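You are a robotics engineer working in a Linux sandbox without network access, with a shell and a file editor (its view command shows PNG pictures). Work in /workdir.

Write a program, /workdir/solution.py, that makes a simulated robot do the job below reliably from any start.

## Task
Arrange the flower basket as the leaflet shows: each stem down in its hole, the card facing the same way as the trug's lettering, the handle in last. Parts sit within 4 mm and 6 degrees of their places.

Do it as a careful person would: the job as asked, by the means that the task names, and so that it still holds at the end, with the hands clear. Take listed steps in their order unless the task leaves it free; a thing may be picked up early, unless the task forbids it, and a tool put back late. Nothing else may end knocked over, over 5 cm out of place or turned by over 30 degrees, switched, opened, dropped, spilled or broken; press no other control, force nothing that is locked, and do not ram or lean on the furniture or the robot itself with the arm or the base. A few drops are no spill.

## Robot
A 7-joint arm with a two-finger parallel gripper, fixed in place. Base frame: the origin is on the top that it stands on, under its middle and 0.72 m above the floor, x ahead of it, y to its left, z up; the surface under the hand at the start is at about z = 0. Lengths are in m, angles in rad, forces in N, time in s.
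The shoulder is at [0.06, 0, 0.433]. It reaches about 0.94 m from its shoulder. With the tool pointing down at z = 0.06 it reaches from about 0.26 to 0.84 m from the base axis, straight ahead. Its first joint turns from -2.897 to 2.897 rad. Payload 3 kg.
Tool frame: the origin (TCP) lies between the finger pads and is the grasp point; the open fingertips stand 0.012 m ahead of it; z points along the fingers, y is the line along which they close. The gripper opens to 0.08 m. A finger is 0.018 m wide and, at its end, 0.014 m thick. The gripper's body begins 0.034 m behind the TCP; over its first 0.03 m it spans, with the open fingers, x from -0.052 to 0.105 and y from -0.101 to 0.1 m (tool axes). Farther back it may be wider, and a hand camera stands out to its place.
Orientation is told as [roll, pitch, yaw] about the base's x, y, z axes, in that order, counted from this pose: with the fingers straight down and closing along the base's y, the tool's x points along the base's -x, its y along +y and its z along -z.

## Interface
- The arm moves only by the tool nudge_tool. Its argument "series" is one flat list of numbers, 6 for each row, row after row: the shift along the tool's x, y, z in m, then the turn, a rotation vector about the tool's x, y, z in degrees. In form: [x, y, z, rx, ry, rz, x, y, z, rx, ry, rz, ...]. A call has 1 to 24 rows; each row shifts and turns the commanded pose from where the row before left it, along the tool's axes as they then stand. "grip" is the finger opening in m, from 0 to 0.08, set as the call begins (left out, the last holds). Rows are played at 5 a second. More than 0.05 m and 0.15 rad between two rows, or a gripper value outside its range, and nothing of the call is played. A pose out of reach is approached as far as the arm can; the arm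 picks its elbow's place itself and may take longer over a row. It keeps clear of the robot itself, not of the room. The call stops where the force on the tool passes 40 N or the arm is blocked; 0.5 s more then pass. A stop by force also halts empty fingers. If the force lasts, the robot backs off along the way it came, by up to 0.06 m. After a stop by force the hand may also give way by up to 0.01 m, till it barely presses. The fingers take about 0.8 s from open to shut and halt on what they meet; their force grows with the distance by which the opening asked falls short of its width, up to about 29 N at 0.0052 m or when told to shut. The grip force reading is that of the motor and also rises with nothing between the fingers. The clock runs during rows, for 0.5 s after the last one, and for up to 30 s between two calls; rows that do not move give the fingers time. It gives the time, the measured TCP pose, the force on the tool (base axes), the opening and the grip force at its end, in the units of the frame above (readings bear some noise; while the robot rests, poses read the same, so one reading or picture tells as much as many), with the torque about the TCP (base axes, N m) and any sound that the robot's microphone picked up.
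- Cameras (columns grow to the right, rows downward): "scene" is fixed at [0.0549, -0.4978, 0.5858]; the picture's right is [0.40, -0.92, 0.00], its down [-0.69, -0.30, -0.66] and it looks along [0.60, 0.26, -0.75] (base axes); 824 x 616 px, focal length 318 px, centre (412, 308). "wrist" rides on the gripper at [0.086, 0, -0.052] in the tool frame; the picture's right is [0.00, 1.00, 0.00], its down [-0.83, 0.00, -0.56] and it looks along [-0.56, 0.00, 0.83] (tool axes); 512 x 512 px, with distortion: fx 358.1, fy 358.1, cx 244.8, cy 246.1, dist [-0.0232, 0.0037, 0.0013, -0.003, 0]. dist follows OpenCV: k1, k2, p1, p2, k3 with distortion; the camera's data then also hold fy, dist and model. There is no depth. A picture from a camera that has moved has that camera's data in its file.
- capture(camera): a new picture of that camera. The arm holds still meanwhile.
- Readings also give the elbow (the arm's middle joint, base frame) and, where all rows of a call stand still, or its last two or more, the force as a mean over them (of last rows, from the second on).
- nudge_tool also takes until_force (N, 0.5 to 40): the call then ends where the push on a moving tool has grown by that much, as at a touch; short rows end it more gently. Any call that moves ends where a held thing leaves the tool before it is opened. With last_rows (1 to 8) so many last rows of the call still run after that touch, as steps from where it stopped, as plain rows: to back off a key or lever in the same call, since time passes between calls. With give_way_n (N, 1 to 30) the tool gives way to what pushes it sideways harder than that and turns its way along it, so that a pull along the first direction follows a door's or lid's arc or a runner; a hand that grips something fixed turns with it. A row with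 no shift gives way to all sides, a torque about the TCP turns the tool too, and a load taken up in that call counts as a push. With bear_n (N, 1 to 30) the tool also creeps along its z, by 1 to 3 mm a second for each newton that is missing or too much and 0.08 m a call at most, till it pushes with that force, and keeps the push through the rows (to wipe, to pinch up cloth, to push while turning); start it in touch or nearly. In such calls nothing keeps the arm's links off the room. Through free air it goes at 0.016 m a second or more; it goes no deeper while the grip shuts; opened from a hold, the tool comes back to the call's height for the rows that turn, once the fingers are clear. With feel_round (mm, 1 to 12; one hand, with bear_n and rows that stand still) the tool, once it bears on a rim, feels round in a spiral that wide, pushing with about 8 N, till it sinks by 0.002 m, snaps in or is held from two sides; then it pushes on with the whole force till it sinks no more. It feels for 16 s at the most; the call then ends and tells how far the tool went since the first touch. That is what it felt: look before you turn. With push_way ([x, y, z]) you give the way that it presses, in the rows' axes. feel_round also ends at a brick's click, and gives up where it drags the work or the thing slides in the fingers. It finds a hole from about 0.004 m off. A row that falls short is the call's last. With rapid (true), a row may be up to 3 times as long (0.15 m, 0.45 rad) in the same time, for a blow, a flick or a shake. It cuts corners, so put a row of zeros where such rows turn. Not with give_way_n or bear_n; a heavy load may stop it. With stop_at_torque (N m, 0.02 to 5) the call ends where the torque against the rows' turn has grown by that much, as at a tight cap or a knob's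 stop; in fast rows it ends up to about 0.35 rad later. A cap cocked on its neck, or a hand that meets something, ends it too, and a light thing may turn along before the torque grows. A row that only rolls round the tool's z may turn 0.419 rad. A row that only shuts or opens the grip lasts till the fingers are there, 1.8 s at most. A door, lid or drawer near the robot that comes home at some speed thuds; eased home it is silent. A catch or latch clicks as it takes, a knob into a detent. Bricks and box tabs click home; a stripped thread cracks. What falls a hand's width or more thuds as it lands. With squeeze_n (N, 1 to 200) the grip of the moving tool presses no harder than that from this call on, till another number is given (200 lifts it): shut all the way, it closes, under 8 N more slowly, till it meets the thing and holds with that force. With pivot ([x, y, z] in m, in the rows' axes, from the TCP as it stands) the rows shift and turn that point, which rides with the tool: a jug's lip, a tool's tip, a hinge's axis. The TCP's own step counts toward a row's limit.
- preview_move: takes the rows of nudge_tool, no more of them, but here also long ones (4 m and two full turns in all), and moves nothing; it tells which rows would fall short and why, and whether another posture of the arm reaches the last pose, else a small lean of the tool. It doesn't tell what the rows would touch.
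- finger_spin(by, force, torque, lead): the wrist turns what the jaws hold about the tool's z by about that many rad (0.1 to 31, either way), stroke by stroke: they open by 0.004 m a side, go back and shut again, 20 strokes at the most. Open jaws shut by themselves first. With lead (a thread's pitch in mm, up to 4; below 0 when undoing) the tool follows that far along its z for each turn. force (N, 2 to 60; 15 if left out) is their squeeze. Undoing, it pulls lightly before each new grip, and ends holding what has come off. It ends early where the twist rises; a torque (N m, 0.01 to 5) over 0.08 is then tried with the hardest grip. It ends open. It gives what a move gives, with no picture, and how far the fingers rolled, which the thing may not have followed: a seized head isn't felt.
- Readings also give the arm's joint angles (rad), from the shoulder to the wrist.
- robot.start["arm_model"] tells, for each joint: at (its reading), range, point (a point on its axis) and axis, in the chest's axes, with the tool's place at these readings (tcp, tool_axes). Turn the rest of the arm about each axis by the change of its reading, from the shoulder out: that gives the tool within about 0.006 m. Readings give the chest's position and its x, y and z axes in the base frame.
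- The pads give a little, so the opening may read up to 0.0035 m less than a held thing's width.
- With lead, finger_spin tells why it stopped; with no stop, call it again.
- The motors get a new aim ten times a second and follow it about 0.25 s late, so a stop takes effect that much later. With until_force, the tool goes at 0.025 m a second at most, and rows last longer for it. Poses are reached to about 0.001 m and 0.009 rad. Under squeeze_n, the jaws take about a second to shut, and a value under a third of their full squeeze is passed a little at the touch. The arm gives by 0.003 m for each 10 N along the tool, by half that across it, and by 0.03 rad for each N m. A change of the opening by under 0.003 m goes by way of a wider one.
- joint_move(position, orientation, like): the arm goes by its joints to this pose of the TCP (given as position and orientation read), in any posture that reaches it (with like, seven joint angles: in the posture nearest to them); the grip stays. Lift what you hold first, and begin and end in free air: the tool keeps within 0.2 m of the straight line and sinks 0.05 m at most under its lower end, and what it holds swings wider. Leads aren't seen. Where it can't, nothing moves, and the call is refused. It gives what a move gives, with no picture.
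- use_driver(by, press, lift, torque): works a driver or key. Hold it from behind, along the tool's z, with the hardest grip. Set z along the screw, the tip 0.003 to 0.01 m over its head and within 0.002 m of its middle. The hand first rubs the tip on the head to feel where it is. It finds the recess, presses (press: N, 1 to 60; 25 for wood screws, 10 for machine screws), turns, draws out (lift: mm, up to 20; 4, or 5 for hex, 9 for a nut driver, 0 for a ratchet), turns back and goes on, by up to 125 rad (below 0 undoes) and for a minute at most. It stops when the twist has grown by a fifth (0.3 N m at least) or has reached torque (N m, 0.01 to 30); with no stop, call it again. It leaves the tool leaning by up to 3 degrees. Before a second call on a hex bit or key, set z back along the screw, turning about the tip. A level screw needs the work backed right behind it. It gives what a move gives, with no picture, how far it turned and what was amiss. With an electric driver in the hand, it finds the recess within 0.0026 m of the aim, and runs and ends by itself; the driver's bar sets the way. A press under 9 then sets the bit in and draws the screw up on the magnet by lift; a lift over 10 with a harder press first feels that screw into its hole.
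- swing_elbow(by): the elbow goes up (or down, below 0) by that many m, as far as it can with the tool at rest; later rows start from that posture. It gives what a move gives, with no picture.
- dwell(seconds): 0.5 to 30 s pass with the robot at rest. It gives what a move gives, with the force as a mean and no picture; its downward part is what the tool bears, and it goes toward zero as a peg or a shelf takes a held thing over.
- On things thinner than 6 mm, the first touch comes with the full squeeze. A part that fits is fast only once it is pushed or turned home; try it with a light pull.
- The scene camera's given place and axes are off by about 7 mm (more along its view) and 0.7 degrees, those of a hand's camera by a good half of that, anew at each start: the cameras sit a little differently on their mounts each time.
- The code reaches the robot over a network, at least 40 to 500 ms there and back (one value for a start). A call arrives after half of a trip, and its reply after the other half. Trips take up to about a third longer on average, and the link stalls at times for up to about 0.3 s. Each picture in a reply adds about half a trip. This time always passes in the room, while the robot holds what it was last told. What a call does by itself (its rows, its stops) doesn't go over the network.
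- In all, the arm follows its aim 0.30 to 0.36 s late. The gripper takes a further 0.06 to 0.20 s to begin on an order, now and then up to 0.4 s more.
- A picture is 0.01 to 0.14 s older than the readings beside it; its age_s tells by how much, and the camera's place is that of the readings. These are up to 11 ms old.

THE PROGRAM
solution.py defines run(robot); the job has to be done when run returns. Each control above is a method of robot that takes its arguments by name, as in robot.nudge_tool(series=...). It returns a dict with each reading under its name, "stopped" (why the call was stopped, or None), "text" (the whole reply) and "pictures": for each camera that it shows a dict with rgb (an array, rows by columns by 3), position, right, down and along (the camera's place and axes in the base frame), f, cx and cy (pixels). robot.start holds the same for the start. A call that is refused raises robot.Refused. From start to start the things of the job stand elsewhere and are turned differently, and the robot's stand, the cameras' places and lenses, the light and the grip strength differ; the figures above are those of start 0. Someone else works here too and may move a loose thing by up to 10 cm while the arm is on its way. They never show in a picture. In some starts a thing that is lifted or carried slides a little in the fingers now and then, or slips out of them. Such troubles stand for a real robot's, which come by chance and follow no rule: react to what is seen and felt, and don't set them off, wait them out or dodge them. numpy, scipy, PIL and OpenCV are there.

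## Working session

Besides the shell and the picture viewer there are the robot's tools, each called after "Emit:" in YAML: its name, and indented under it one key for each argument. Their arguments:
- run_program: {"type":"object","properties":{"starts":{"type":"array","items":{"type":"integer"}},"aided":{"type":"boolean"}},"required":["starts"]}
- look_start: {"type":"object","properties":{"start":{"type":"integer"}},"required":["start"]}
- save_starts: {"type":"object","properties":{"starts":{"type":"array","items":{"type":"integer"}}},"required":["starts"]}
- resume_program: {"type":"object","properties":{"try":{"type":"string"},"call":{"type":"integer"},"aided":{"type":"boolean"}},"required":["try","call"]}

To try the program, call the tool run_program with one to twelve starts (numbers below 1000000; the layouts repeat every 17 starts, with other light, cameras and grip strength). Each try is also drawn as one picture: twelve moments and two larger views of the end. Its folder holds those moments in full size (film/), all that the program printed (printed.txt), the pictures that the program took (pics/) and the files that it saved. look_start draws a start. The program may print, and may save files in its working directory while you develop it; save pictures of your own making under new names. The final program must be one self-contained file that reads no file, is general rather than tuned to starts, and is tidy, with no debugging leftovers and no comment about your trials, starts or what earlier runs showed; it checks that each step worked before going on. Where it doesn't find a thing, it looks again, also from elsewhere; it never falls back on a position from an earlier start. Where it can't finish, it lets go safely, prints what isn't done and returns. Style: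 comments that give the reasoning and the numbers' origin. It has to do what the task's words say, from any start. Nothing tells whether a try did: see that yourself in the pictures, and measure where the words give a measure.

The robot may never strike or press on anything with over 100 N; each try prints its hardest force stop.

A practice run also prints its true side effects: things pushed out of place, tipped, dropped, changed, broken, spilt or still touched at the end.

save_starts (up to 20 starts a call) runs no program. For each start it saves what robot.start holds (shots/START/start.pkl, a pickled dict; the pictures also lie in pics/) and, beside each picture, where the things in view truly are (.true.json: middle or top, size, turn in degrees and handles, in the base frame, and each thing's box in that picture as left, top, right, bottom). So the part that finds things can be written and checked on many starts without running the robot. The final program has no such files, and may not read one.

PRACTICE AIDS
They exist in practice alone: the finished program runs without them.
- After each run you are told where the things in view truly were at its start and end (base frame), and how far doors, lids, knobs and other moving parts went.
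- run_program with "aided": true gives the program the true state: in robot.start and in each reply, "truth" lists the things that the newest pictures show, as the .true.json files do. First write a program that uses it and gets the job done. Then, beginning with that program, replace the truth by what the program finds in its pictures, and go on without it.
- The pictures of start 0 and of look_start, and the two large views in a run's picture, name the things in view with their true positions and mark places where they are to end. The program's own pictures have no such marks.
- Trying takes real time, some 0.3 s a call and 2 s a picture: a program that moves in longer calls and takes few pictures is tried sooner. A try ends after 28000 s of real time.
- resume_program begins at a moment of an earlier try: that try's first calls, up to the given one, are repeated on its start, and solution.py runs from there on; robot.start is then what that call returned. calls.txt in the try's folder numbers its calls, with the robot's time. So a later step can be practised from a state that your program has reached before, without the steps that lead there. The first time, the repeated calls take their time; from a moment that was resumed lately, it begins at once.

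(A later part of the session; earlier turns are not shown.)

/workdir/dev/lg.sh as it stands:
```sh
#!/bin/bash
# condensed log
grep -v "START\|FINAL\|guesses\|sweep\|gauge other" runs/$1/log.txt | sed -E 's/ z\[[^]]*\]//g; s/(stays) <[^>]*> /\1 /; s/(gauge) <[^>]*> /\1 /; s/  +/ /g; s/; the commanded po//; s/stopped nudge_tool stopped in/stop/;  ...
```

```bash
cd /workdir; L(){ dev/lg.sh $1 ${2:-175} | grep -v "rows \[\|went \[\|POSTURE\|follow\|big <"; }; L 019_start51 | awk '/PLAN/{p=1} p' | head -42; echo; L 019_start61 | awk '/PLAN/{p=1} p' | head -40
```

```text
[105|245|78] PLAN brick in the trug 0.445 <brick [ 0.205 -0.728 0.037] err[0.3 0.5 0. ] dtilt0 dyaw-179.7> 0/w54/z54/o80
[109|270|79] stays <brick [ 0.205 -0.727 0.037] err[ 0.3 0.9 -0. ] dtilt0 dyaw-179.7> 1 0.941 1 0.000481
[111|276|79] reached <brick [ 0.205 -0.727 0.037] err[ 0.3 0.9 -0. ] dtilt0 dyaw-179.7> [-0.2 0.5 -0. ] [-0.8 -0.4 0.2]
[112|278|79] gripped 0.0534 0.054
[118|291|81] gauge rigid 1.2 0.896
[118|291|81] gauge <brick [ 0.2 -0.424 0.11 ] err[-0.6 0.7 -0. ] dtilt1 dyaw0.5> [0. 0.3 0.3] [-0.6 0.1 -0.1] 0.0534
[120|293|81] stays <trug [ 0.238 -0.425 0.025] err[ 0.2 -0.4 0. ] dtilt0 dyaw-0.4> 2 0 0 0
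[125|300|81] above <brick [ 0.239 -0.425 0.084] err[-0.5 -0.1 -0.5] dtilt0 dyaw0.4>
[127|307|81] felt <brick [ 0.238 -0.424 0.041] err[-0.2 0.8 -0.7] dtilt0 dyaw0.4> [ 0.3 -1.3] depth 37.7 of 0.038 [-1.2 -0.4 -0.3] False False
[134|319|83] stays <trug [ 0.238 -0.426 0.025] err[ 0.2 -0.5 0. ] dtilt0 dyaw-0.4> 2 0.707 0.85 0.000273
[134|319|83] stays <brick [ 0.239 -0.424 0.041] err[0.6 0.6 0. ] dtilt0 dyaw0.3> 2 0.877 0.561 0.00185
[134|319|83] stays <brick [ 0.239 -0.424 0.041] err[0.8 0.7 0. ] dtilt0 dyaw0.2> 2 0.912 0.561 0.000359
[134|319|84] PLAN card in hole 3 of the front row 0.126 <card [ 0.28 -0.703 0.045] err[ 1.2 0.3 -0. ] dtilt5 dyaw1.0> 9/w40/z66/o58
[138|328|85] stays <card [ 0.28 -0.703 0.045] err[ 1.1 0.4 -0.1] dtilt5 dyaw1.1> 1 0.734 0.806 0.000172
[140|333|85] reached <card [ 0.28 -0.703 0.045] err[ 1.1 0.4 -0.1] dtilt5 dyaw1.1> [ 0.3 -0.4 0.4] [ 0.2 -0.2 0. ]
[141|334|85] gripped 0.0396 0.04
[147|346|86] gauge rigid 0.869 0.818
[147|346|86] gauge <card [ 0.215 -0.412 0.149] err[-0.6 3. -0.4] dtilt-3 dyaw0.4> [-0.9 0.1 0.8] [ 0.3 -2.3 0. ] 0.0396
[149|348|86] stays <trug [ 0.238 -0.425 0.025] err[0.2 0. 0. ] dtilt0 dyaw-0.3> 2 0.712 0.645 0.0006
[149|348|86] stays <brick [ 0.238 -0.425 0.041] err[ 0.4 0.4 -0. ] dtilt0 dyaw0.4> 2 0.948 0.548 0.00137
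[154|355|86] above <card [ 0.24 -0.441 0.112] err[-0.8 3.4 -0.8] dtilt-7 dyaw0.5>
[155|358|86] stop row 12: touch [0.8, -0.2, 0.4]
[155|358|86] felt <card [ 0.24 -0.44 0.106] err[-0.5 2.8 -0.6] dtilt-7 dyaw0.6> [-0.2 0.6] depth 0.572 of 0.028 [ 0.8 -0.2 0.4] False True
[161|365|86] above <card [ 0.24 -0.442 0.109] err[-0.3 2.6 -0.6] dtilt-7 dyaw0.5>
[162|367|86] stop row 7: touchs [0.4, -0.1, 1.6]
[162|367|86] felt <card [ 0.24 -0.442 0.106] err[-0.7 3. -0.9] dtilt-7 dyaw0.5> [1.6 0.2] depth 0.867 of 0.028 [ 0.4 -0.1 1.6] False True
[168|375|86] above <card [ 0.24 -0.441 0.111] err[ 0.1 2.6 -0.3] dtilt-7 dyaw0.6>
[169|377|86] stop row 8: touchs [0.3, 0.4, 0.0]
[169|377|86] felt <card [ 0.24 -0.441 0.106] err[-0.4 3.1 -0.7] dtilt-7 dyaw0.6> [ 0.4 -0.4] depth 0.667 of 0.028 [0.3 0.4 0. ] False True
[172|381|86] above <card [ 0.239 -0.436 0.11 ] err[-0.5 3. -0.3] dtilt-7 dyaw0.6>
[173|384|86] stop row 10: touch [-0.4, 0.1, 0.4]
[173|384|86] felt <card [ 0.239 -0.437 0.105] err[-0.5 3. -0.5] dtilt-7 dyaw0.6> [-3.5 -0.1] depth 2.47 of 0.028 [-0.4 0.1 0.4] False True
[179|391|86] above <card [ 0.239 -0.435 0.111] err[-0. 3.3 -1.4] dtilt-7 dyaw0.5>
[181|396|86] stop row 9: touchs [1.1, 0.4, 0.2]
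[181|396|86] felt <card [ 0.239 -0.435 0.089] err[-0.5 3.2 -0.5] dtilt-7 dyaw0.0> [-5.9 -0.9] depth 18.5 of 0.028 [1.1 0.4 0.2] False True
[193|415|89] stays <trug [ 0.238 -0.425 0.025] err[-0.1 -0.3 0. ] dtilt0 dyaw-0.4> 3 0.905 0.969 0.000616
[193|415|89] stays <brick [ 0.238 -0.426 0.041] err[ 0.3 -0.2 0. ] dtilt0 dyaw0.5> 3 0.965 0.738 0.00143
[193|415|90] stays <daisy [ 0.415 -0.268 0.012] err[-0.1 -0.2 -0.2] dtilt0> 2 0.732 1 0.000206
[193|415|90] stays <pink rose [ 0.431 -0.47 0.015] err[0.3 0.2 0.1] dtilt-0> 3 0.949 1 0.000305
[193|415|90] stays <pink rose [ 0.152 -0.257 0.01 ] err[-0.4 -0.6 1.1] dtilt-1> 2 0.946 1 0.000603
[195|420|90] gauge rigid 0.872 0.828
[195|420|90] gauge <card [ 0.207 -0.407 0.199] err[-0.5 3.6 -0.2] dtilt-6 dyaw0.3> [-0.5 0. 0.2] [ 0. -0.6 0. ] 0.0396

[65|160|56] PLAN brick in the trug 0.331 <brick [0.778 0.283 0.037] err[ 0.3 -1.1 -0. ] dtilt0 dyaw-179.6> 0/w54/z54/o80
[70|185|57] stays <brick [0.778 0.283 0.037] err[ 0.1 -0.7 -0. ] dtilt0 dyaw-179.6> 1 1 1 0.0006
[72|191|57] reached <brick [0.778 0.283 0.037] err[ 0.1 -0.7 -0. ] dtilt0 dyaw-179.6> [ 0.2 0. -0. ] [ 0.3 -0.9 -0.7]
[73|194|57] gripped 0.0538 0.054
[77|203|58] gauge rigid 1.13 0.922
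[77|203|58] gauge <brick [0.553 0.219 0.13 ] err[0.3 0.1 0.4] dtilt0 dyaw-179.6> [-0. 0. 0.1] [-0. 0.1 -0.1] 0.0538
[79|206|58] stays <trug [0.502 0.268 0.025] err[ 0.2 -0.6 0. ] dtilt0 dyaw0.1> 2 0 0 0
[84|214|58] above <brick [0.502 0.268 0.085] err[-0.1 -0.6 0.6] dtilt0 dyaw-179.7>
[86|222|58] felt <brick [0.502 0.268 0.041] err[ 0.3 -0.7 0.2] dtilt0 dyaw-179.7> [0.2 0.1] depth 37.8 of 0.038 [-0.4 0.8 -0.3] False False
[93|237|60] stays <trug [0.503 0.269 0.025] err[ 0.6 -0.4 0. ] dtilt0 dyaw0.1> 2 0.64 0.846 0.000393
[93|237|60] stays <brick [0.503 0.268 0.041] err[ 0.7 -0.6 0. ] dtilt0 dyaw-179.7> 2 0.819 0.559 0.000597
[93|237|61] stays <brick [0.503 0.268 0.041] err[ 0.8 -0.6 0. ] dtilt0 dyaw-179.7> 2 0.819 0.559 5.61e-05
[93|237|62] PLAN card in hole 3 of the front row 1.25 <card [0.777 0.376 0.045] err[-0. 0.4 -0.1] dtilt5 dyaw0.0> 16/w40/z66/o58
[96|245|63] stays <card [0.777 0.376 0.045] err[-0.1 0.2 -0.2] dtilt6 dyaw0.6> 1 0.58 0.81 0.000523
[98|251|63] reached <card [0.777 0.376 0.045] err[-0.1 0.2 -0.2] dtilt6 dyaw0.6> [-0.8 -1.4 0.7] [-0.6 -0.3 -0.3]
[100|255|63] gripped 0.0404 0.04
[107|272|64] gauge rigid 0.955 0.714
[107|272|64] gauge <card [0.507 0.256 0.164] err[ 2.5 -1.3 0.5] dtilt-4 dyaw-0.8> [-0.4 -0.2 1. ] [-0. -1.4 -0.1] 0.0397
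[109|275|65] stays <trug [0.503 0.268 0.025] err[ 0.7 -0.7 0. ] dtilt0 dyaw0.1> 2 0.927 0.495 0.000348
[109|275|65] stays <brick [0.503 0.268 0.041] err[ 0.8 -1.3 0. ] dtilt0 dyaw-179.7> 2 0.81 0.549 0.000449
[114|283|65] above <card [0.487 0.271 0.112] err[ 2.2 -0.3 0.4] dtilt-7 dyaw0.1>
[115|286|65] stop row 10: touch [-0.1, 0.3, 0.9]
[115|286|65] felt <card [0.487 0.271 0.107] err[ 2.4 -0.9 0.3] dtilt-7 dyaw0.1> [-0.1 0.1] depth -0.305 of 0.028 [-0.1 0.3 0.9] False True
[121|295|65] above <card [0.484 0.272 0.111] err[ 2.7 -1.2 1. ] dtilt-7 dyaw0.1>
[122|297|65] stop row 7: touchs [-0.2, -0.6, 1.5]
[122|297|65] felt <card [0.484 0.271 0.107] err[ 2.3 -0.9 0.4] dtilt-7 dyaw0.1> [2.9 0.8] depth -0.405 of 0.028 [-0.2 -0.6 1.5] False True
[128|306|65] above <card [0.491 0.27 0.111] err[ 2.2 -1. 0.8] dtilt-7 dyaw0.1>
[130|312|65] stop row 9: touchs [0.5, 0.2, -0.2]
[130|312|65] felt <card [0.491 0.27 0.089] err[ 2.1 -0.8 0.3] dtilt-7 dyaw0.1> [-3.9 0.1] depth 17.7 of 0.028 [ 0.5 0.2 -0.2] False True
[142|334|69] stays <trug [0.502 0.268 0.025] err[ 0.4 -0.6 0. ] dtilt0 dyaw0.1> 3 0.918 1 0.000356
[142|334|70] stays <brick [0.501 0.268 0.041] err[ 0.8 -0.8 0. ] dtilt0 dyaw-179.9> 3 0.897 0.566 0.00201
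[142|334|70] stays <daisy [0.268 0.182 0.011] err[ 0.8 -0.7 -1.2] dtilt-2> 3 0.658 1 0.00037
[142|334|70] stays <red rose [0.265 0.37 0.023] err[ 0.6 -0.5 0. ] dtilt-0> 2 0.905 1 0.000151
[142|334|70] stays <pink rose [0.336 0.388 0.015] err[ 0.9 -0.6 0.2] dtilt0> 3 0.923 1 0.000403
[142|334|71] stays <pink rose [0.387 0.176 0.015] err[ 0.7 -1. 0.1] dtilt-0> 4 0.922 1 0.000311
[144|339|71] gauge rigid 0.983 0.707
[144|339|71] gauge <card [0.504 0.256 0.163] err[ 2.7 -0.4 -0.1] dtilt-5 dyaw0.4> [-0.5 0. 0.3] [-0.2 -1. -0.3] 0.0397
[146|342|72] stays <trug [0.503 0.268 0.025] err[ 0.7 -0.6 0. ] dtilt0 dyaw0.1> 2 0.87 0.526 0.000474
[146|342|72] stays <brick [0.501 0.268 0.041] err[ 0.9 -1. 0. ] dtilt0 dyaw-179.9> 2 0.856 0.555 0.00037
[151|351|72] above <card [0.485 0.271 0.112] err[ 3.8 -0.9 0.2] dtilt-8 dyaw0.4>
```

```bash
cd /workdir; wc -l parts/*; ls runs | tail -15; cat dev/lg.sh; cat dev/mk.sh
```

```text
    14 parts/00_head.py
   116 parts/10_geometry.py
   159 parts/20_clearance.py
   410 parts/30_arm.py
   116 parts/40_picture.py
    44 parts/50_table.py
    53 parts/60_look.py
   220 parts/65_things.py
   131 parts/70_fit.py
   160 parts/72_search.py
    47 parts/75_room.py
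   390 parts/80_world.py
    97 parts/82_basket.py
   290 parts/85_plan.py
    73 parts/88_gauge.py
   238 parts/90_hand.py
   200 parts/95_job.py
    13 parts/99_run.py
  2771 total
018_start4
018_start5
018_start7
019_start51
019_start52
019_start53
019_start54
019_start56
019_start57
019_start58
019_start59
019_start60
019_start61
019_start66
019_start72
#!/bin/bash
# condensed log
grep -v "START\|FINAL\|guesses\|sweep\|gauge other" runs/$1/log.txt | sed -E 's/ z\[[^]]*\]//g; s/(stays) <[^>]*> /\1 /; s/(gauge) <[^>]*> /\1 /; s/  +/ /g; s/; the commanded po//; s/stopped nudge_tool stopped in/stop/; s/the force on the tool changed by as much as was asked/touch/' | cut -c1-${2:-200}
#!/bin/bash
# usage: mk.sh [extra files]  -> solution.py from parts + extras
cd /workdir; cat parts/*.py "$@" > solution.py; python3 -c "import ast;ast.parse(open('solution.py').read())" && wc -l solution.py
```

```bash
cd /workdir; cat parts/90_hand*.py
```

```text
# ---------------------------------------------------------------------------------------------
# The hand: picking up, setting in and laying down.
# ---------------------------------------------------------------------------------------------

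TOUCH = 4  # N: well over the force reading's noise of 1 N, and harmless to foam and wire


class Feeler:
    """Works out where a hole is from the heights at which a tip lands round it: on the chamfer it
    lands the deeper the nearer it is. Offsets are along and across the way in which a held thing
    can slide between the pads; the camera measures that way to 2.5 mm, the other to 1 mm."""

    STEP = 0.0004

    def __init__(self, slot):
        self.slot = slot
        self.x, self.y, self.z = np.meshgrid(*(np.arange(-count, count + 1) * self.STEP for count in (25, 12, 15)),
                                             indexing="ij")
        self.odds = (1 + ((self.x / 0.0025) ** 2 + (self.y / 0.001) ** 2 + (self.z / 0.002) ** 2) / 4) ** -3

    def best(self):
        """The offset at which the tip is most likely to go in."""
        odds = ndimage.gaussian_filter(self.odds.sum(2), 0.6 * self.slot.play / self.STEP, mode="constant")
        at = np.unravel_index(odds.argmax(), odds.shape)
        return np.array([self.x[at][0], self.y[at][0]])

    def landed(self, offset, depth):
        off = np.hypot(self.x - offset[0], self.y - offset[1])
        misfit = (np.maximum(self.slot.chamfer - off, 0) + self.z - depth) / 0.0005
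        self.odds *= (0.03 + ramp(off, self.slot.play, 0.001)) * (1 + misfit ** 2 / 4) ** -2.5


class Hand:
    """Handles one thing at a time, and raises a Mishap where a step is not as it should be."""

    def __init__(self, arm, eyes, world):
        self.arm, self.eyes, self.world = arm, eyes, world
        self.hold = self.grasp = None  # grasp: the tool's pose in the held thing's frame
        self.gripped = 0.0             # the width that the fingers read when they took it
        self.doubted = np.zeros(6)     # the two ends of the last thing that seemed to have moved

    def _carry(self, thing, grasp):
        self.world.held, self.grasp = thing, grasp
        own = inverse(grasp) if thing else None
        self.arm.load = Thing(thing.kind, own).balls(np.eye(4)) if thing else NO_BALLS
        self.eyes.held = [carry(own, part.points) for part in thing.kind.parts] if thing else []

    def keep(self):
        """Makes sure that the held thing is still between the fingers."""
        if self.world.held and "left the tool" in (self.arm.stopped or ""):
            self.arm.grip(0)  # from a gentle squeeze they would be slow to show it
        if self.world.held and self.arm.width < 0.3 * self.gripped:
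            name = self.world.held.kind.name
            self._carry(None, None)
            raise Mishap(f"the {name} slipped out", self.arm.tool[:3, 3])

    def _go(self, joints, stops):
        """Goes to the first of some stops, if need be by way of a higher place; tells whether it could."""
        arm, obstacles = self.arm, self.world.obstacles()
        for _ in range(2):
            arrived = arm.go(joints, stops, obstacles, 6)
            self.keep()
            if arrived:
                return True
            arm.withdraw(obstacles, 0.2)
            self.keep()
        return False

    # -- Picking up ----------------------------------------------------------------------------

    def _check(self, thing):
        """Makes sure that a thing has not been moved. One picture may mislead, so it is overruled
        if a search has since found the thing at the same place again."""
        ends = np.append(thing.frame[:3, 3], thing.anchor)
        if not self.world.stays(thing, [self.eyes.snap()]) and norm(ends - self.doubted) > 0.005:
            self.doubted = ends
            self.world.things.remove(thing)
            raise Mishap(f"the {thing.kind.name} is no longer where it was", thing.anchor)

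    def pick(self, thing, hold, move):
        arm, world, name = self.arm, self.world, thing.kind.name
        arm.withdraw(world.obstacles())
        arm.grip(hold.opening)
        if not self._go(move.joints, move.stops):
            raise Mishap(f"the arm found no way to the {name}")
        planned = thing.frame
        self._check(thing)
        before, at, after = thing.frame @ inverse(planned) @ np.array(move.stops)
        self.eyes.pictures.clear()
        if arm.line(before, shifted(at, 0.2 * (before - at)[:3, 3]), step=0.005, rest=0, until_force=TOUCH):
            arm.line(at, step=0.0025, until_force=TOUCH)
        reached = gap_between(at, arm.tool)[0] < 0.004
        if reached and lies_flat(thing) and not arm.stopped:
            arm.shift(-0.01 * UP, step=0.0005, until_force=TOUCH)
        off = inverse(at) @ arm.tool
        note("reached", thing, np.round(1000 * off[:3, 3], 1), arm.force)
        # The pads give by up to 3.5 mm, and a chenille head squeezes to under half its width.
        if not reached or not 0.2 * hold.width < arm.grip(0, hold.squeeze) < hold.width + 0.003:
            note("no grip", arm.width)
            arm.grip(hold.opening)
            arm.line(before, step=0.01)
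            world.things.remove(thing)
            raise Mishap(f"the fingers did not get the {name}", thing.anchor)
        note("gripped", arm.width, hold.width)
        world.things.remove(thing)
        self.hold, self.gripped = hold, arm.width
        self._carry(thing, hold.tool @ pose(off[:3, 3] * (1, 0, 1)))  # the fingers centre it
        free = arm.line(shifted(arm.aim, (after - at)[:3, 3]), step=0.004, until_force=3 * TOUCH)
        self.keep()
        if not free:
            self.let_go(arm.tool @ inverse(self.grasp))
            raise Mishap(f"the {name} did not come free", thing.anchor)
        if hold.squeeze < FULL and not hold.rough:
            arm.grip(0)
        arm.withdraw(world.obstacles())
        self.keep()

    def _gauge(self):
        """Takes a picture, and measures in it how the held thing sits; tells whether that is sure."""
        arm, picture = self.arm, self.eyes.shoot()
        thing = Thing(self.world.held.kind, arm.tool @ inverse(self.grasp))
        middles, halves, _ = hand_boxes(arm.width, body=False)
        fingers = Obstacles([Shape(list(zip(arm.tool @ pose(middles), halves)))])
        gauge = gauge_flower if thing.kind in FLOWERS else gauge_rigid
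        pivot = pose(self.hold.point, self.grasp[:3, :3])
        frame, sure = gauge(thing, pivot, picture, fingers)
        change = inverse(thing.frame @ pivot) @ frame @ pivot
        note("gauge", thing, Thing(thing.kind, frame), np.round(1000 * change[:3, 3], 1), np.round(np.degrees(turn_of(change[:3, :3])), 1), arm.width)
        self._carry(self.world.held, inverse(frame) @ arm.tool)
        self.eyes.keep(picture)
        return sure

    # -- Setting down --------------------------------------------------------------------------

    def let_go(self, frame):
        """Opens the fingers just enough, and draws them back; the thing is then taken to be at frame."""
        arm, thing = self.arm, self.world.held
        arm.grip(self.hold.width + RELEASE)
        self._carry(None, None)
        arm.line(backed(arm.aim, 0.04), step=0.008, until_force=2 * TOUCH)
        thing.frame = frame
        self.world.things.append(thing)
        self.eyes.pictures.clear()

    def _plan(self, goals, costs):
        move = best_setting(self.arm, self.world.held.kind, goals, costs, self.grasp, self.hold.width,
                            self.world.obstacles())
        if move is None:
            raise Mishap(f"there is no room to set the {self.world.held.kind.name} down as it is held")
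        return move

    def _show(self, move):
        """Gauges the held thing close to where it is to go, with none of the other things behind
        its lower end and, if that can be, with the trug in view. Tells whether the gauge is sure."""
        arm, hover, kind = self.arm, move.stops[0], self.world.held.kind
        obstacles, screens = self.world.obstacles(), self.world.screens()
        offsets = np.concatenate([length * cone(0, 0.6, 1.1, count=8) for length in (0.04, 0.08, 0.13)])
        tools = shifted(hover, offsets)
        gaps = np.minimum(obstacles.hand_gap(tools, hand_boxes(arm.width)), obstacles.load_gap(tools, arm.load))
        costs = np.where(gaps > 0.008, 4 * norm(offsets) + 20 * np.maximum(0.03 - gaps, 0), np.inf)
        probes = lattice(0, 0, np.linspace(-0.015, 0.03, 10)) if kind in STEMS else kind.marks[-1][1]
        trug = carry(self.world.one(TRUG).frame, TRUG.marks[0][1])
        for index in np.flatnonzero(np.isfinite(costs)):
            points, eye = carry(tools[index] @ inverse(self.grasp), probes), carry(tools[index], self.eyes.mount[:3, 3])
            behind = points + np.geomspace(0.01, 0.5, 30)[:, None, None] * unit(points - eye)
            costs[index] += 3 * (screens.point_gap(behind).min(0) < 0.005).mean() \
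                - (2 if kind is BRICK else 0.5) * self.eyes.in_view(tools[index], trug)
        for index in cheapest(costs)[:8]:
            joints = arm.follows(move.joints, [hover, tools[index]], obstacles)
            if joints is not None:
                self._go(joints, [tools[index], *move.stops])
                break
        self.eyes.pictures.clear()
        return self._gauge()

    def set_in(self, basket, slot):
        """Brings the held thing over a slot, feels it in, and lets go. If the basket seems to have
        moved, or the thing does not go in, it takes a closer look and tries again."""
        for attempt in range(3):
            if attempt:
                self.world.review(basket.goal(slot)[:3, 3])
                self.keep()
            sure = self._show(self._plan(*basket.goals(slot)))
            move = self._plan(*basket.goals(slot))
            if not self._go(move.joints, move.stops):
                continue
            own = inverse(basket.goal(slot)) @ move.stops[1] @ inverse(self.grasp)
            self.eyes.snap()
            if (basket.stays(self.eyes.pictures) or attempt) and self._feel_in(slot, basket.goal(slot) @ own, own[2, 3], sure):
                return self.let_go(basket.goal(slot) @ shifted(own, -own[2, 3] * UP))
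        raise Mishap(f"the {slot.kind.name} did not go into its place")

    def _feel_in(self, slot, goal, short, sure):
        """Lowers the held thing to a goal that is short of home; tells whether it went in. Where
        it lands on the rim, it is lifted and tried where the hole is then likeliest. A tip that
        the camera is not sure of may miss the brick altogether, so it must touch the hole's bottom."""
        arm, feeler, tip = self.arm, Feeler(slot), inverse(self.grasp)[:3, 3]
        along, mouth = across(arm.tool[:3, 1])[0], goal[:3, 3] + (slot.depth - short) * UP
        axes = np.array([along, np.cross(UP, along), -UP])
        clear, probing = 0.005, not sure and short < 0.001
        for _ in range(6):
            above = shifted(goal @ self.grasp, feeler.best() @ axes[:2] + (slot.depth - short + clear) * UP)
            if arm.line(above, step=0.005, until_force=slot.push):
                arm.trim(above, tip)
                note("above", Thing(slot.kind, arm.tool @ inverse(self.grasp)))
                for way, step, rest in ((clear + 0.006, 0.001, 0), (slot.depth - short - 0.006, 0.002, 1), (0.007, 0.001, 1))[:2 + probing]:
                    if not arm.shift(-way * UP, step=step, rest=rest, until_force=slot.push):
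                        break
            self.keep()
            *offset, depth = axes @ (carry(arm.tool, tip) - mouth)
            note("felt", Thing(slot.kind, arm.tool @ inverse(self.grasp)), np.round(1000 * np.array(offset), 1), "depth", 1000 * depth, "of", slot.depth - short, arm.force, probing, bool(arm.stopped))
            # The height in the fingers is good to about 3 mm. A stem that misses the brick may land
            # on the trug's rim, 8 mm short of a hole's depth.
            if depth > slot.depth - short - (0.005 if slot.kind in STEMS else 0.008) and (arm.stopped or not probing):
                return True
            if not -0.008 < depth < (0.009 if slot.kind in STEMS else slot.depth):
                break  # it is not on a chamfer: something else is in the way, or nothing at all
            feeler.landed(offset, depth)
            clear = max(0.003, 0.003 - depth)
            arm.shift((clear + depth) * UP, step=0.005, rest=0)
        arm.line(shifted(goal @ self.grasp, (slot.depth - short + 0.02) * UP), step=0.008)
        return False

    def put_down(self, goals, costs):
        """Sets the held thing on the table at the best of some goals, and finds how it came to rest."""
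        arm, world, thing = self.arm, self.world, self.world.held
        move = self._plan(goals, costs)
        if not self._go(move.joints, move.stops):
            raise Mishap(f"the arm found no way to put the {thing.kind.name} down")
        if arm.line(shifted(move.stops[1], 0.008 * UP), step=0.005, until_force=TOUCH):
            arm.line(move.stops[1], step=0.001, until_force=TOUCH)
        self.keep()
        self.let_go(move.stops[1] @ inverse(self.grasp))
        if not world.confirm(thing):
            world.things.remove(thing)
            raise Mishap(f"the {thing.kind.name} is not where it was put", thing.anchor)
```

```bash
cd /workdir; cat parts/95_job*.py parts/99_run*.py
```

```text
# ---------------------------------------------------------------------------------------------
# The job: which part goes next, and what has to be moved first.
# ---------------------------------------------------------------------------------------------

EASY = 2.2  # a transfer that costs more is so awkward that laying the flower down anew is safer
TRIES = 10  # for each of the leaflet's places
DROP = 0.008  # where the fingers would touch the table first, they let go of a flower this high


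def resting(kind, yaw):
    """How a flower comes to lie on the table, with its head over the origin."""
    return lying(kind, np.zeros(3), yaw, tip_floor=None if kind in ROSES else 0)


class Job:
    def __init__(self, robot):
        self.arm = Arm(robot)
        self.eyes = Eyes(robot, self.arm)
        self.world = World(self.arm, self.eyes)
        self.basket, self.hand = Basket(self.world), Hand(self.arm, self.eyes, self.world)
        self.laid = Counter()  # how often each flower has been laid down anew
        self.lost = Counter()  # how often the part for each slot has had to be searched for
        self.failed = []       # the tool's poses in the picks that went wrong

    # -- Choosing ------------------------------------------------------------------------------

    def grips(self, thing, rough):
        """The grips of a thing. One failure may be chance; with more, grips like it cost much more."""
        pairs = grips(thing, rough)
        tools, counts = np.reshape([tool for _, tool in pairs], (-1, 4, 4)), np.zeros(len(pairs))
        for failed in self.failed * bool(pairs):
            length, angle = gap_between(failed, tools)
            counts += (length < 0.03) & (angle < 0.3)
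        return [(hold._replace(cost=hold.cost + 0.3 * count ** 2), tool) for (hold, tool), count in zip(pairs, counts)]

    def transfer(self, thing, slot, vary=False):
        """The cost, the hold and the pick that bring a thing straight to a slot, or None."""
        obstacles, pairs = self.world.obstacles(thing), self.grips(thing, rough=False)
        if vary and pairs:
            pairs = varied(thing, pairs, obstacles)
        return pairs and best_transfer(self.arm, thing, pairs, *self.basket.goals(slot), obstacles,
                                       lambda hold: unseen_tip(hold) * (thing.kind in STEMS))

    def any_pick(self, thing, obstacles, to_lay=False):
        """A hold and a pick, however rough, that get a thing off its place, or None; if asked,
        one in which the hand stays over the table as it lays the thing down."""
        pairs = self.grips(thing, rough=True)
        if to_lay:
            frames = twins(thing.kind, shifted(resting(thing.kind, 0), (0.5, 0, DROP)))
            pairs = [(hold, tool) for hold, tool in pairs if workable(frames @ hold.tool, 0.001).any()]
        found = list(itertools.islice(picks(self.arm, thing, pairs, obstacles), 1)) if pairs else []
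        if pairs and (not found or to_lay and found[0][1].cost > EASY):
            found += itertools.islice(picks(self.arm, thing, varied(thing, pairs, obstacles), obstacles), 1)
        return min(found, key=lambda each: each[1].cost, default=None)

    def resting_places(self, kind, avoid=()):
        """Frames in which a flower can be laid on free table and be taken again with a good hold,
        and their costs. Only the table between the base and the things is sure to be there."""
        world, axes = self.world, self.world.one(LEAFLET).frame
        known = carry(inverse(axes), np.vstack([np.zeros(3)] + [thing.points for thing in world.things]))
        low, high = known.min(0)[:2] + 0.02, known.max(0)[:2] - 0.02
        spots = carry(axes, lattice(*(np.arange(a, b, 0.025) for a, b in zip(low, high)), 0))
        obstacles = Obstacles(world.obstacles().shapes + self.basket.to_come())
        around = Obstacles(obstacles.shapes[1:])  # all but the table
        spots = spots[(around.point_gap(spots + 0.01 * UP) > 0.035) & (np.abs(norm(spots) - 0.55) < 0.27)]
        balls = Thing(kind, np.eye(4)).balls(np.eye(4))[::3]
        usual = hold_at(np.mean(kind.drum[:2]) * UP, 0, 2 * kind.drum[2] + 0.016, 0, lean=45)
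        goals, goal_costs = [], []
        # The hold decides which headings the arm can serve, so each heading offers its best places.
        for yaw in np.arange(12) * np.pi / 6:
            frames = shifted(resting(kind, yaw), spots)
            tips = carry(inverse(axes), frames[:, :3, 3])[:, :2]
            frames = frames[((tips > low) & (tips < high)).all(1)]
            tools, free = frames @ usual.tool, around.load_gap(frames, balls)
            gaps = np.minimum(*(around.hand_gap(backed(tools, by), hand_boxes(usual.opening)) for by in (0, BACK_OFF)))
            costs = np.where((free > 0.015) & (gaps > 0.008), 15 * (0.06 - free) + 20 * np.maximum(0.03 - gaps, 0), np.inf)
            for place in avoid:
                costs += 10 * np.maximum(0.3 - norm((frames[:, :3, 3] - place)[:, :2]), 0)
            own = cheapest(costs)[:75:3]
            costs = costs[own] + (self.arm.reachable(tools[own], obstacles, effort=0)[1] if len(own) else 0)
            for best, (height, extra) in itertools.product(cheapest(costs)[:4], ((0.001, 0), (DROP, 1))):
                goals += list(twins(kind, shifted(frames[own[best]], height * UP)))
                goal_costs += [costs[best] + extra] * (len(goals) - len(goal_costs))
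        return np.reshape(goals, (-1, 4, 4)), np.array(goal_costs)

    # -- Doing ---------------------------------------------------------------------------------

    @contextlib.contextmanager
    def holding(self, thing, hold, move):
        """Picks a thing up; the pick counts as failed unless all that follows it goes well."""
        self.failed.append(move.stops[1])
        self.hand.pick(thing, hold, move)
        yield
        self.failed.pop()

    def lay_anew(self, thing, avoid=(), depth=0):
        """Moves a flower to free table, and before it one that is in its way; tells whether it could."""
        found = self.any_pick(thing, self.world.obstacles(thing), to_lay=True)
        if found:
            note("LAY ANEW", thing, nm(found[0]), found[1].cost)
            with self.holding(thing, *found):
                self.hand.put_down(*self.resting_places(thing.kind, avoid))
            self.laid[thing] += 1
            return True
        return depth < 2 and self.make_way(thing, avoid, depth)

    def make_way(self, thing, avoid=(), depth=0):
        """Moves the nearest flower without which a thing can be picked up; tells whether it could."""
        near = sorted((other for other in self.basket.loose(*FLOWERS)
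                       if other is not thing and norm(other.middle - thing.middle) < 0.3),
                      key=lambda other: norm(other.middle - thing.middle))
        for group in [[other] for other in near[:4]] + [near]:
            if group and self.any_pick(thing, self.world.obstacles(thing, *group)):
                return any(self.lay_anew(other, (*avoid, thing.middle), depth + 1) for other in group)
        return False

    def save_hemmed_in(self):
        """Moves the flowers that the growing basket would put out of reach."""
        world, basket = self.world, self.basket
        for thing in basket.loose(*FLOWERS):
            if not self.laid[thing] and Obstacles([world.one(TRUG).shape()]).point_gap(thing.points).min() < 0.2:
                last = [slot for slot in STEPS if slot.kind is thing.kind][-1]
                now = world.obstacles(thing)
                if not self.any_pick(thing, Obstacles(now.shapes + basket.to_come(last))) and self.any_pick(thing, now):
                    self.lay_anew(thing)

    def advance(self, slot):
        """Fills a slot, or does one thing that brings that nearer."""
        world, loose = self.world, self.basket.loose(slot.kind)
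        if not loose:
            self.lost[slot] += 1
            if self.lost[slot] > 2:
                raise Trouble(f"no {slot.kind.name} can be found")
            raise Mishap(f"no {slot.kind.name} was found", world.one(TRUG).anchor)
        # A fallen card or handle may have to go by way of its block.
        fallen = slot.kind in STANDS and not loose[0].upright
        for goal, vary in itertools.product([slot, STANDS[slot.kind]] if fallen else [slot], (False, True)):
            plans = [(*plan, thing) for thing in loose for plan in [self.transfer(thing, goal, vary)] if plan]
            cost, hold, pick, thing = min(plans, key=lambda plan: plan[0], default=(np.inf, None, None, None))
            note("PLAN", goal.name, cost, thing, hold and nm(hold))
            if cost > EASY and slot.kind in FLOWERS and not (thing and self.laid[thing]) \
                    and any(self.lay_anew(each) for each in sorted(loose, key=self.laid.__getitem__)):
                return
            if plans:
                with self.holding(thing, hold, pick):
                    self.hand.set_in(self.basket, goal)
                return self.basket.inspect(thing)
        if not any(self.make_way(thing) for thing in loose):
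            raise Mishap(f"the {slot.kind.name} is out of the hand's reach", loose[0].anchor)

    def empty_hand(self):
        """Puts back what a mishap has left in the hand."""
        self.hand.keep()
        thing = self.world.held
        if thing and thing.kind in STANDS:
            self.hand.set_in(self.basket, STANDS[thing.kind])
        elif thing:
            back = twins(thing.kind, thing.frame)
            goals, costs = self.resting_places(thing.kind) if thing.kind in FLOWERS else (back[:0], [])
            self.hand.put_down(np.concatenate([goals, back]), np.append(costs, [10] * len(back)))

    def build(self):
        """Takes the leaflet's steps in their order; a part that has come out again goes back first."""
        tries, checked, places, begun = Counter(), None, (), False
        while True:
            try:
                for place in places:
                    self.world.review(place)
                places, undone = (), self.basket.undone()
                tries[tuple(undone[:1])] += 1
                if max(tries.values()) > TRIES:
                    raise Trouble("a step failed too often")
                self.empty_hand()
                if not begun:
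                    self.save_hemmed_in()
                    begun = True
                # The whole basket is checked before the handle closes it, and again at the end.
                if len(undone) < 2 and checked != undone:
                    checked = undone
                    self.basket.inspect(*[self.basket.filling(each) for each in STEPS if each not in undone])
                elif undone:
                    self.advance(undone[0])
                else:
                    return
            except Mishap as mishap:
                print(f"Trying again: {mishap}.")
                note("MISHAP", mishap)
                places = mishap.places

    def finish(self):
        """Leaves the hand empty and clear of everything."""
        for _ in range(2):
            with contextlib.suppress(Mishap, Trouble):
                self.empty_hand()
        if self.world.held:  # with no better place for it, it goes down till it touches
            self.arm.shift(-self.arm.lowest(self.arm.aim) * UP, step=0.005, until_force=TOUCH)
            self.hand.let_go(self.arm.tool @ inverse(self.hand.grasp))
        self.arm.withdraw(self.world.obstacles(), 0.25)


def run(robot):
    job = Job(robot)
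    try:
        job.world.survey()
        job.build()
    except (Trouble, robot.Refused) as trouble:
        print(f"Giving up: {trouble}.")
    finally:
        job.finish()
    undone = job.basket.undone() if job.world.all_of(TRUG) else STEPS
    print("Not done: " + "; ".join(slot.name for slot in undone) if undone else "The basket is arranged.")
```

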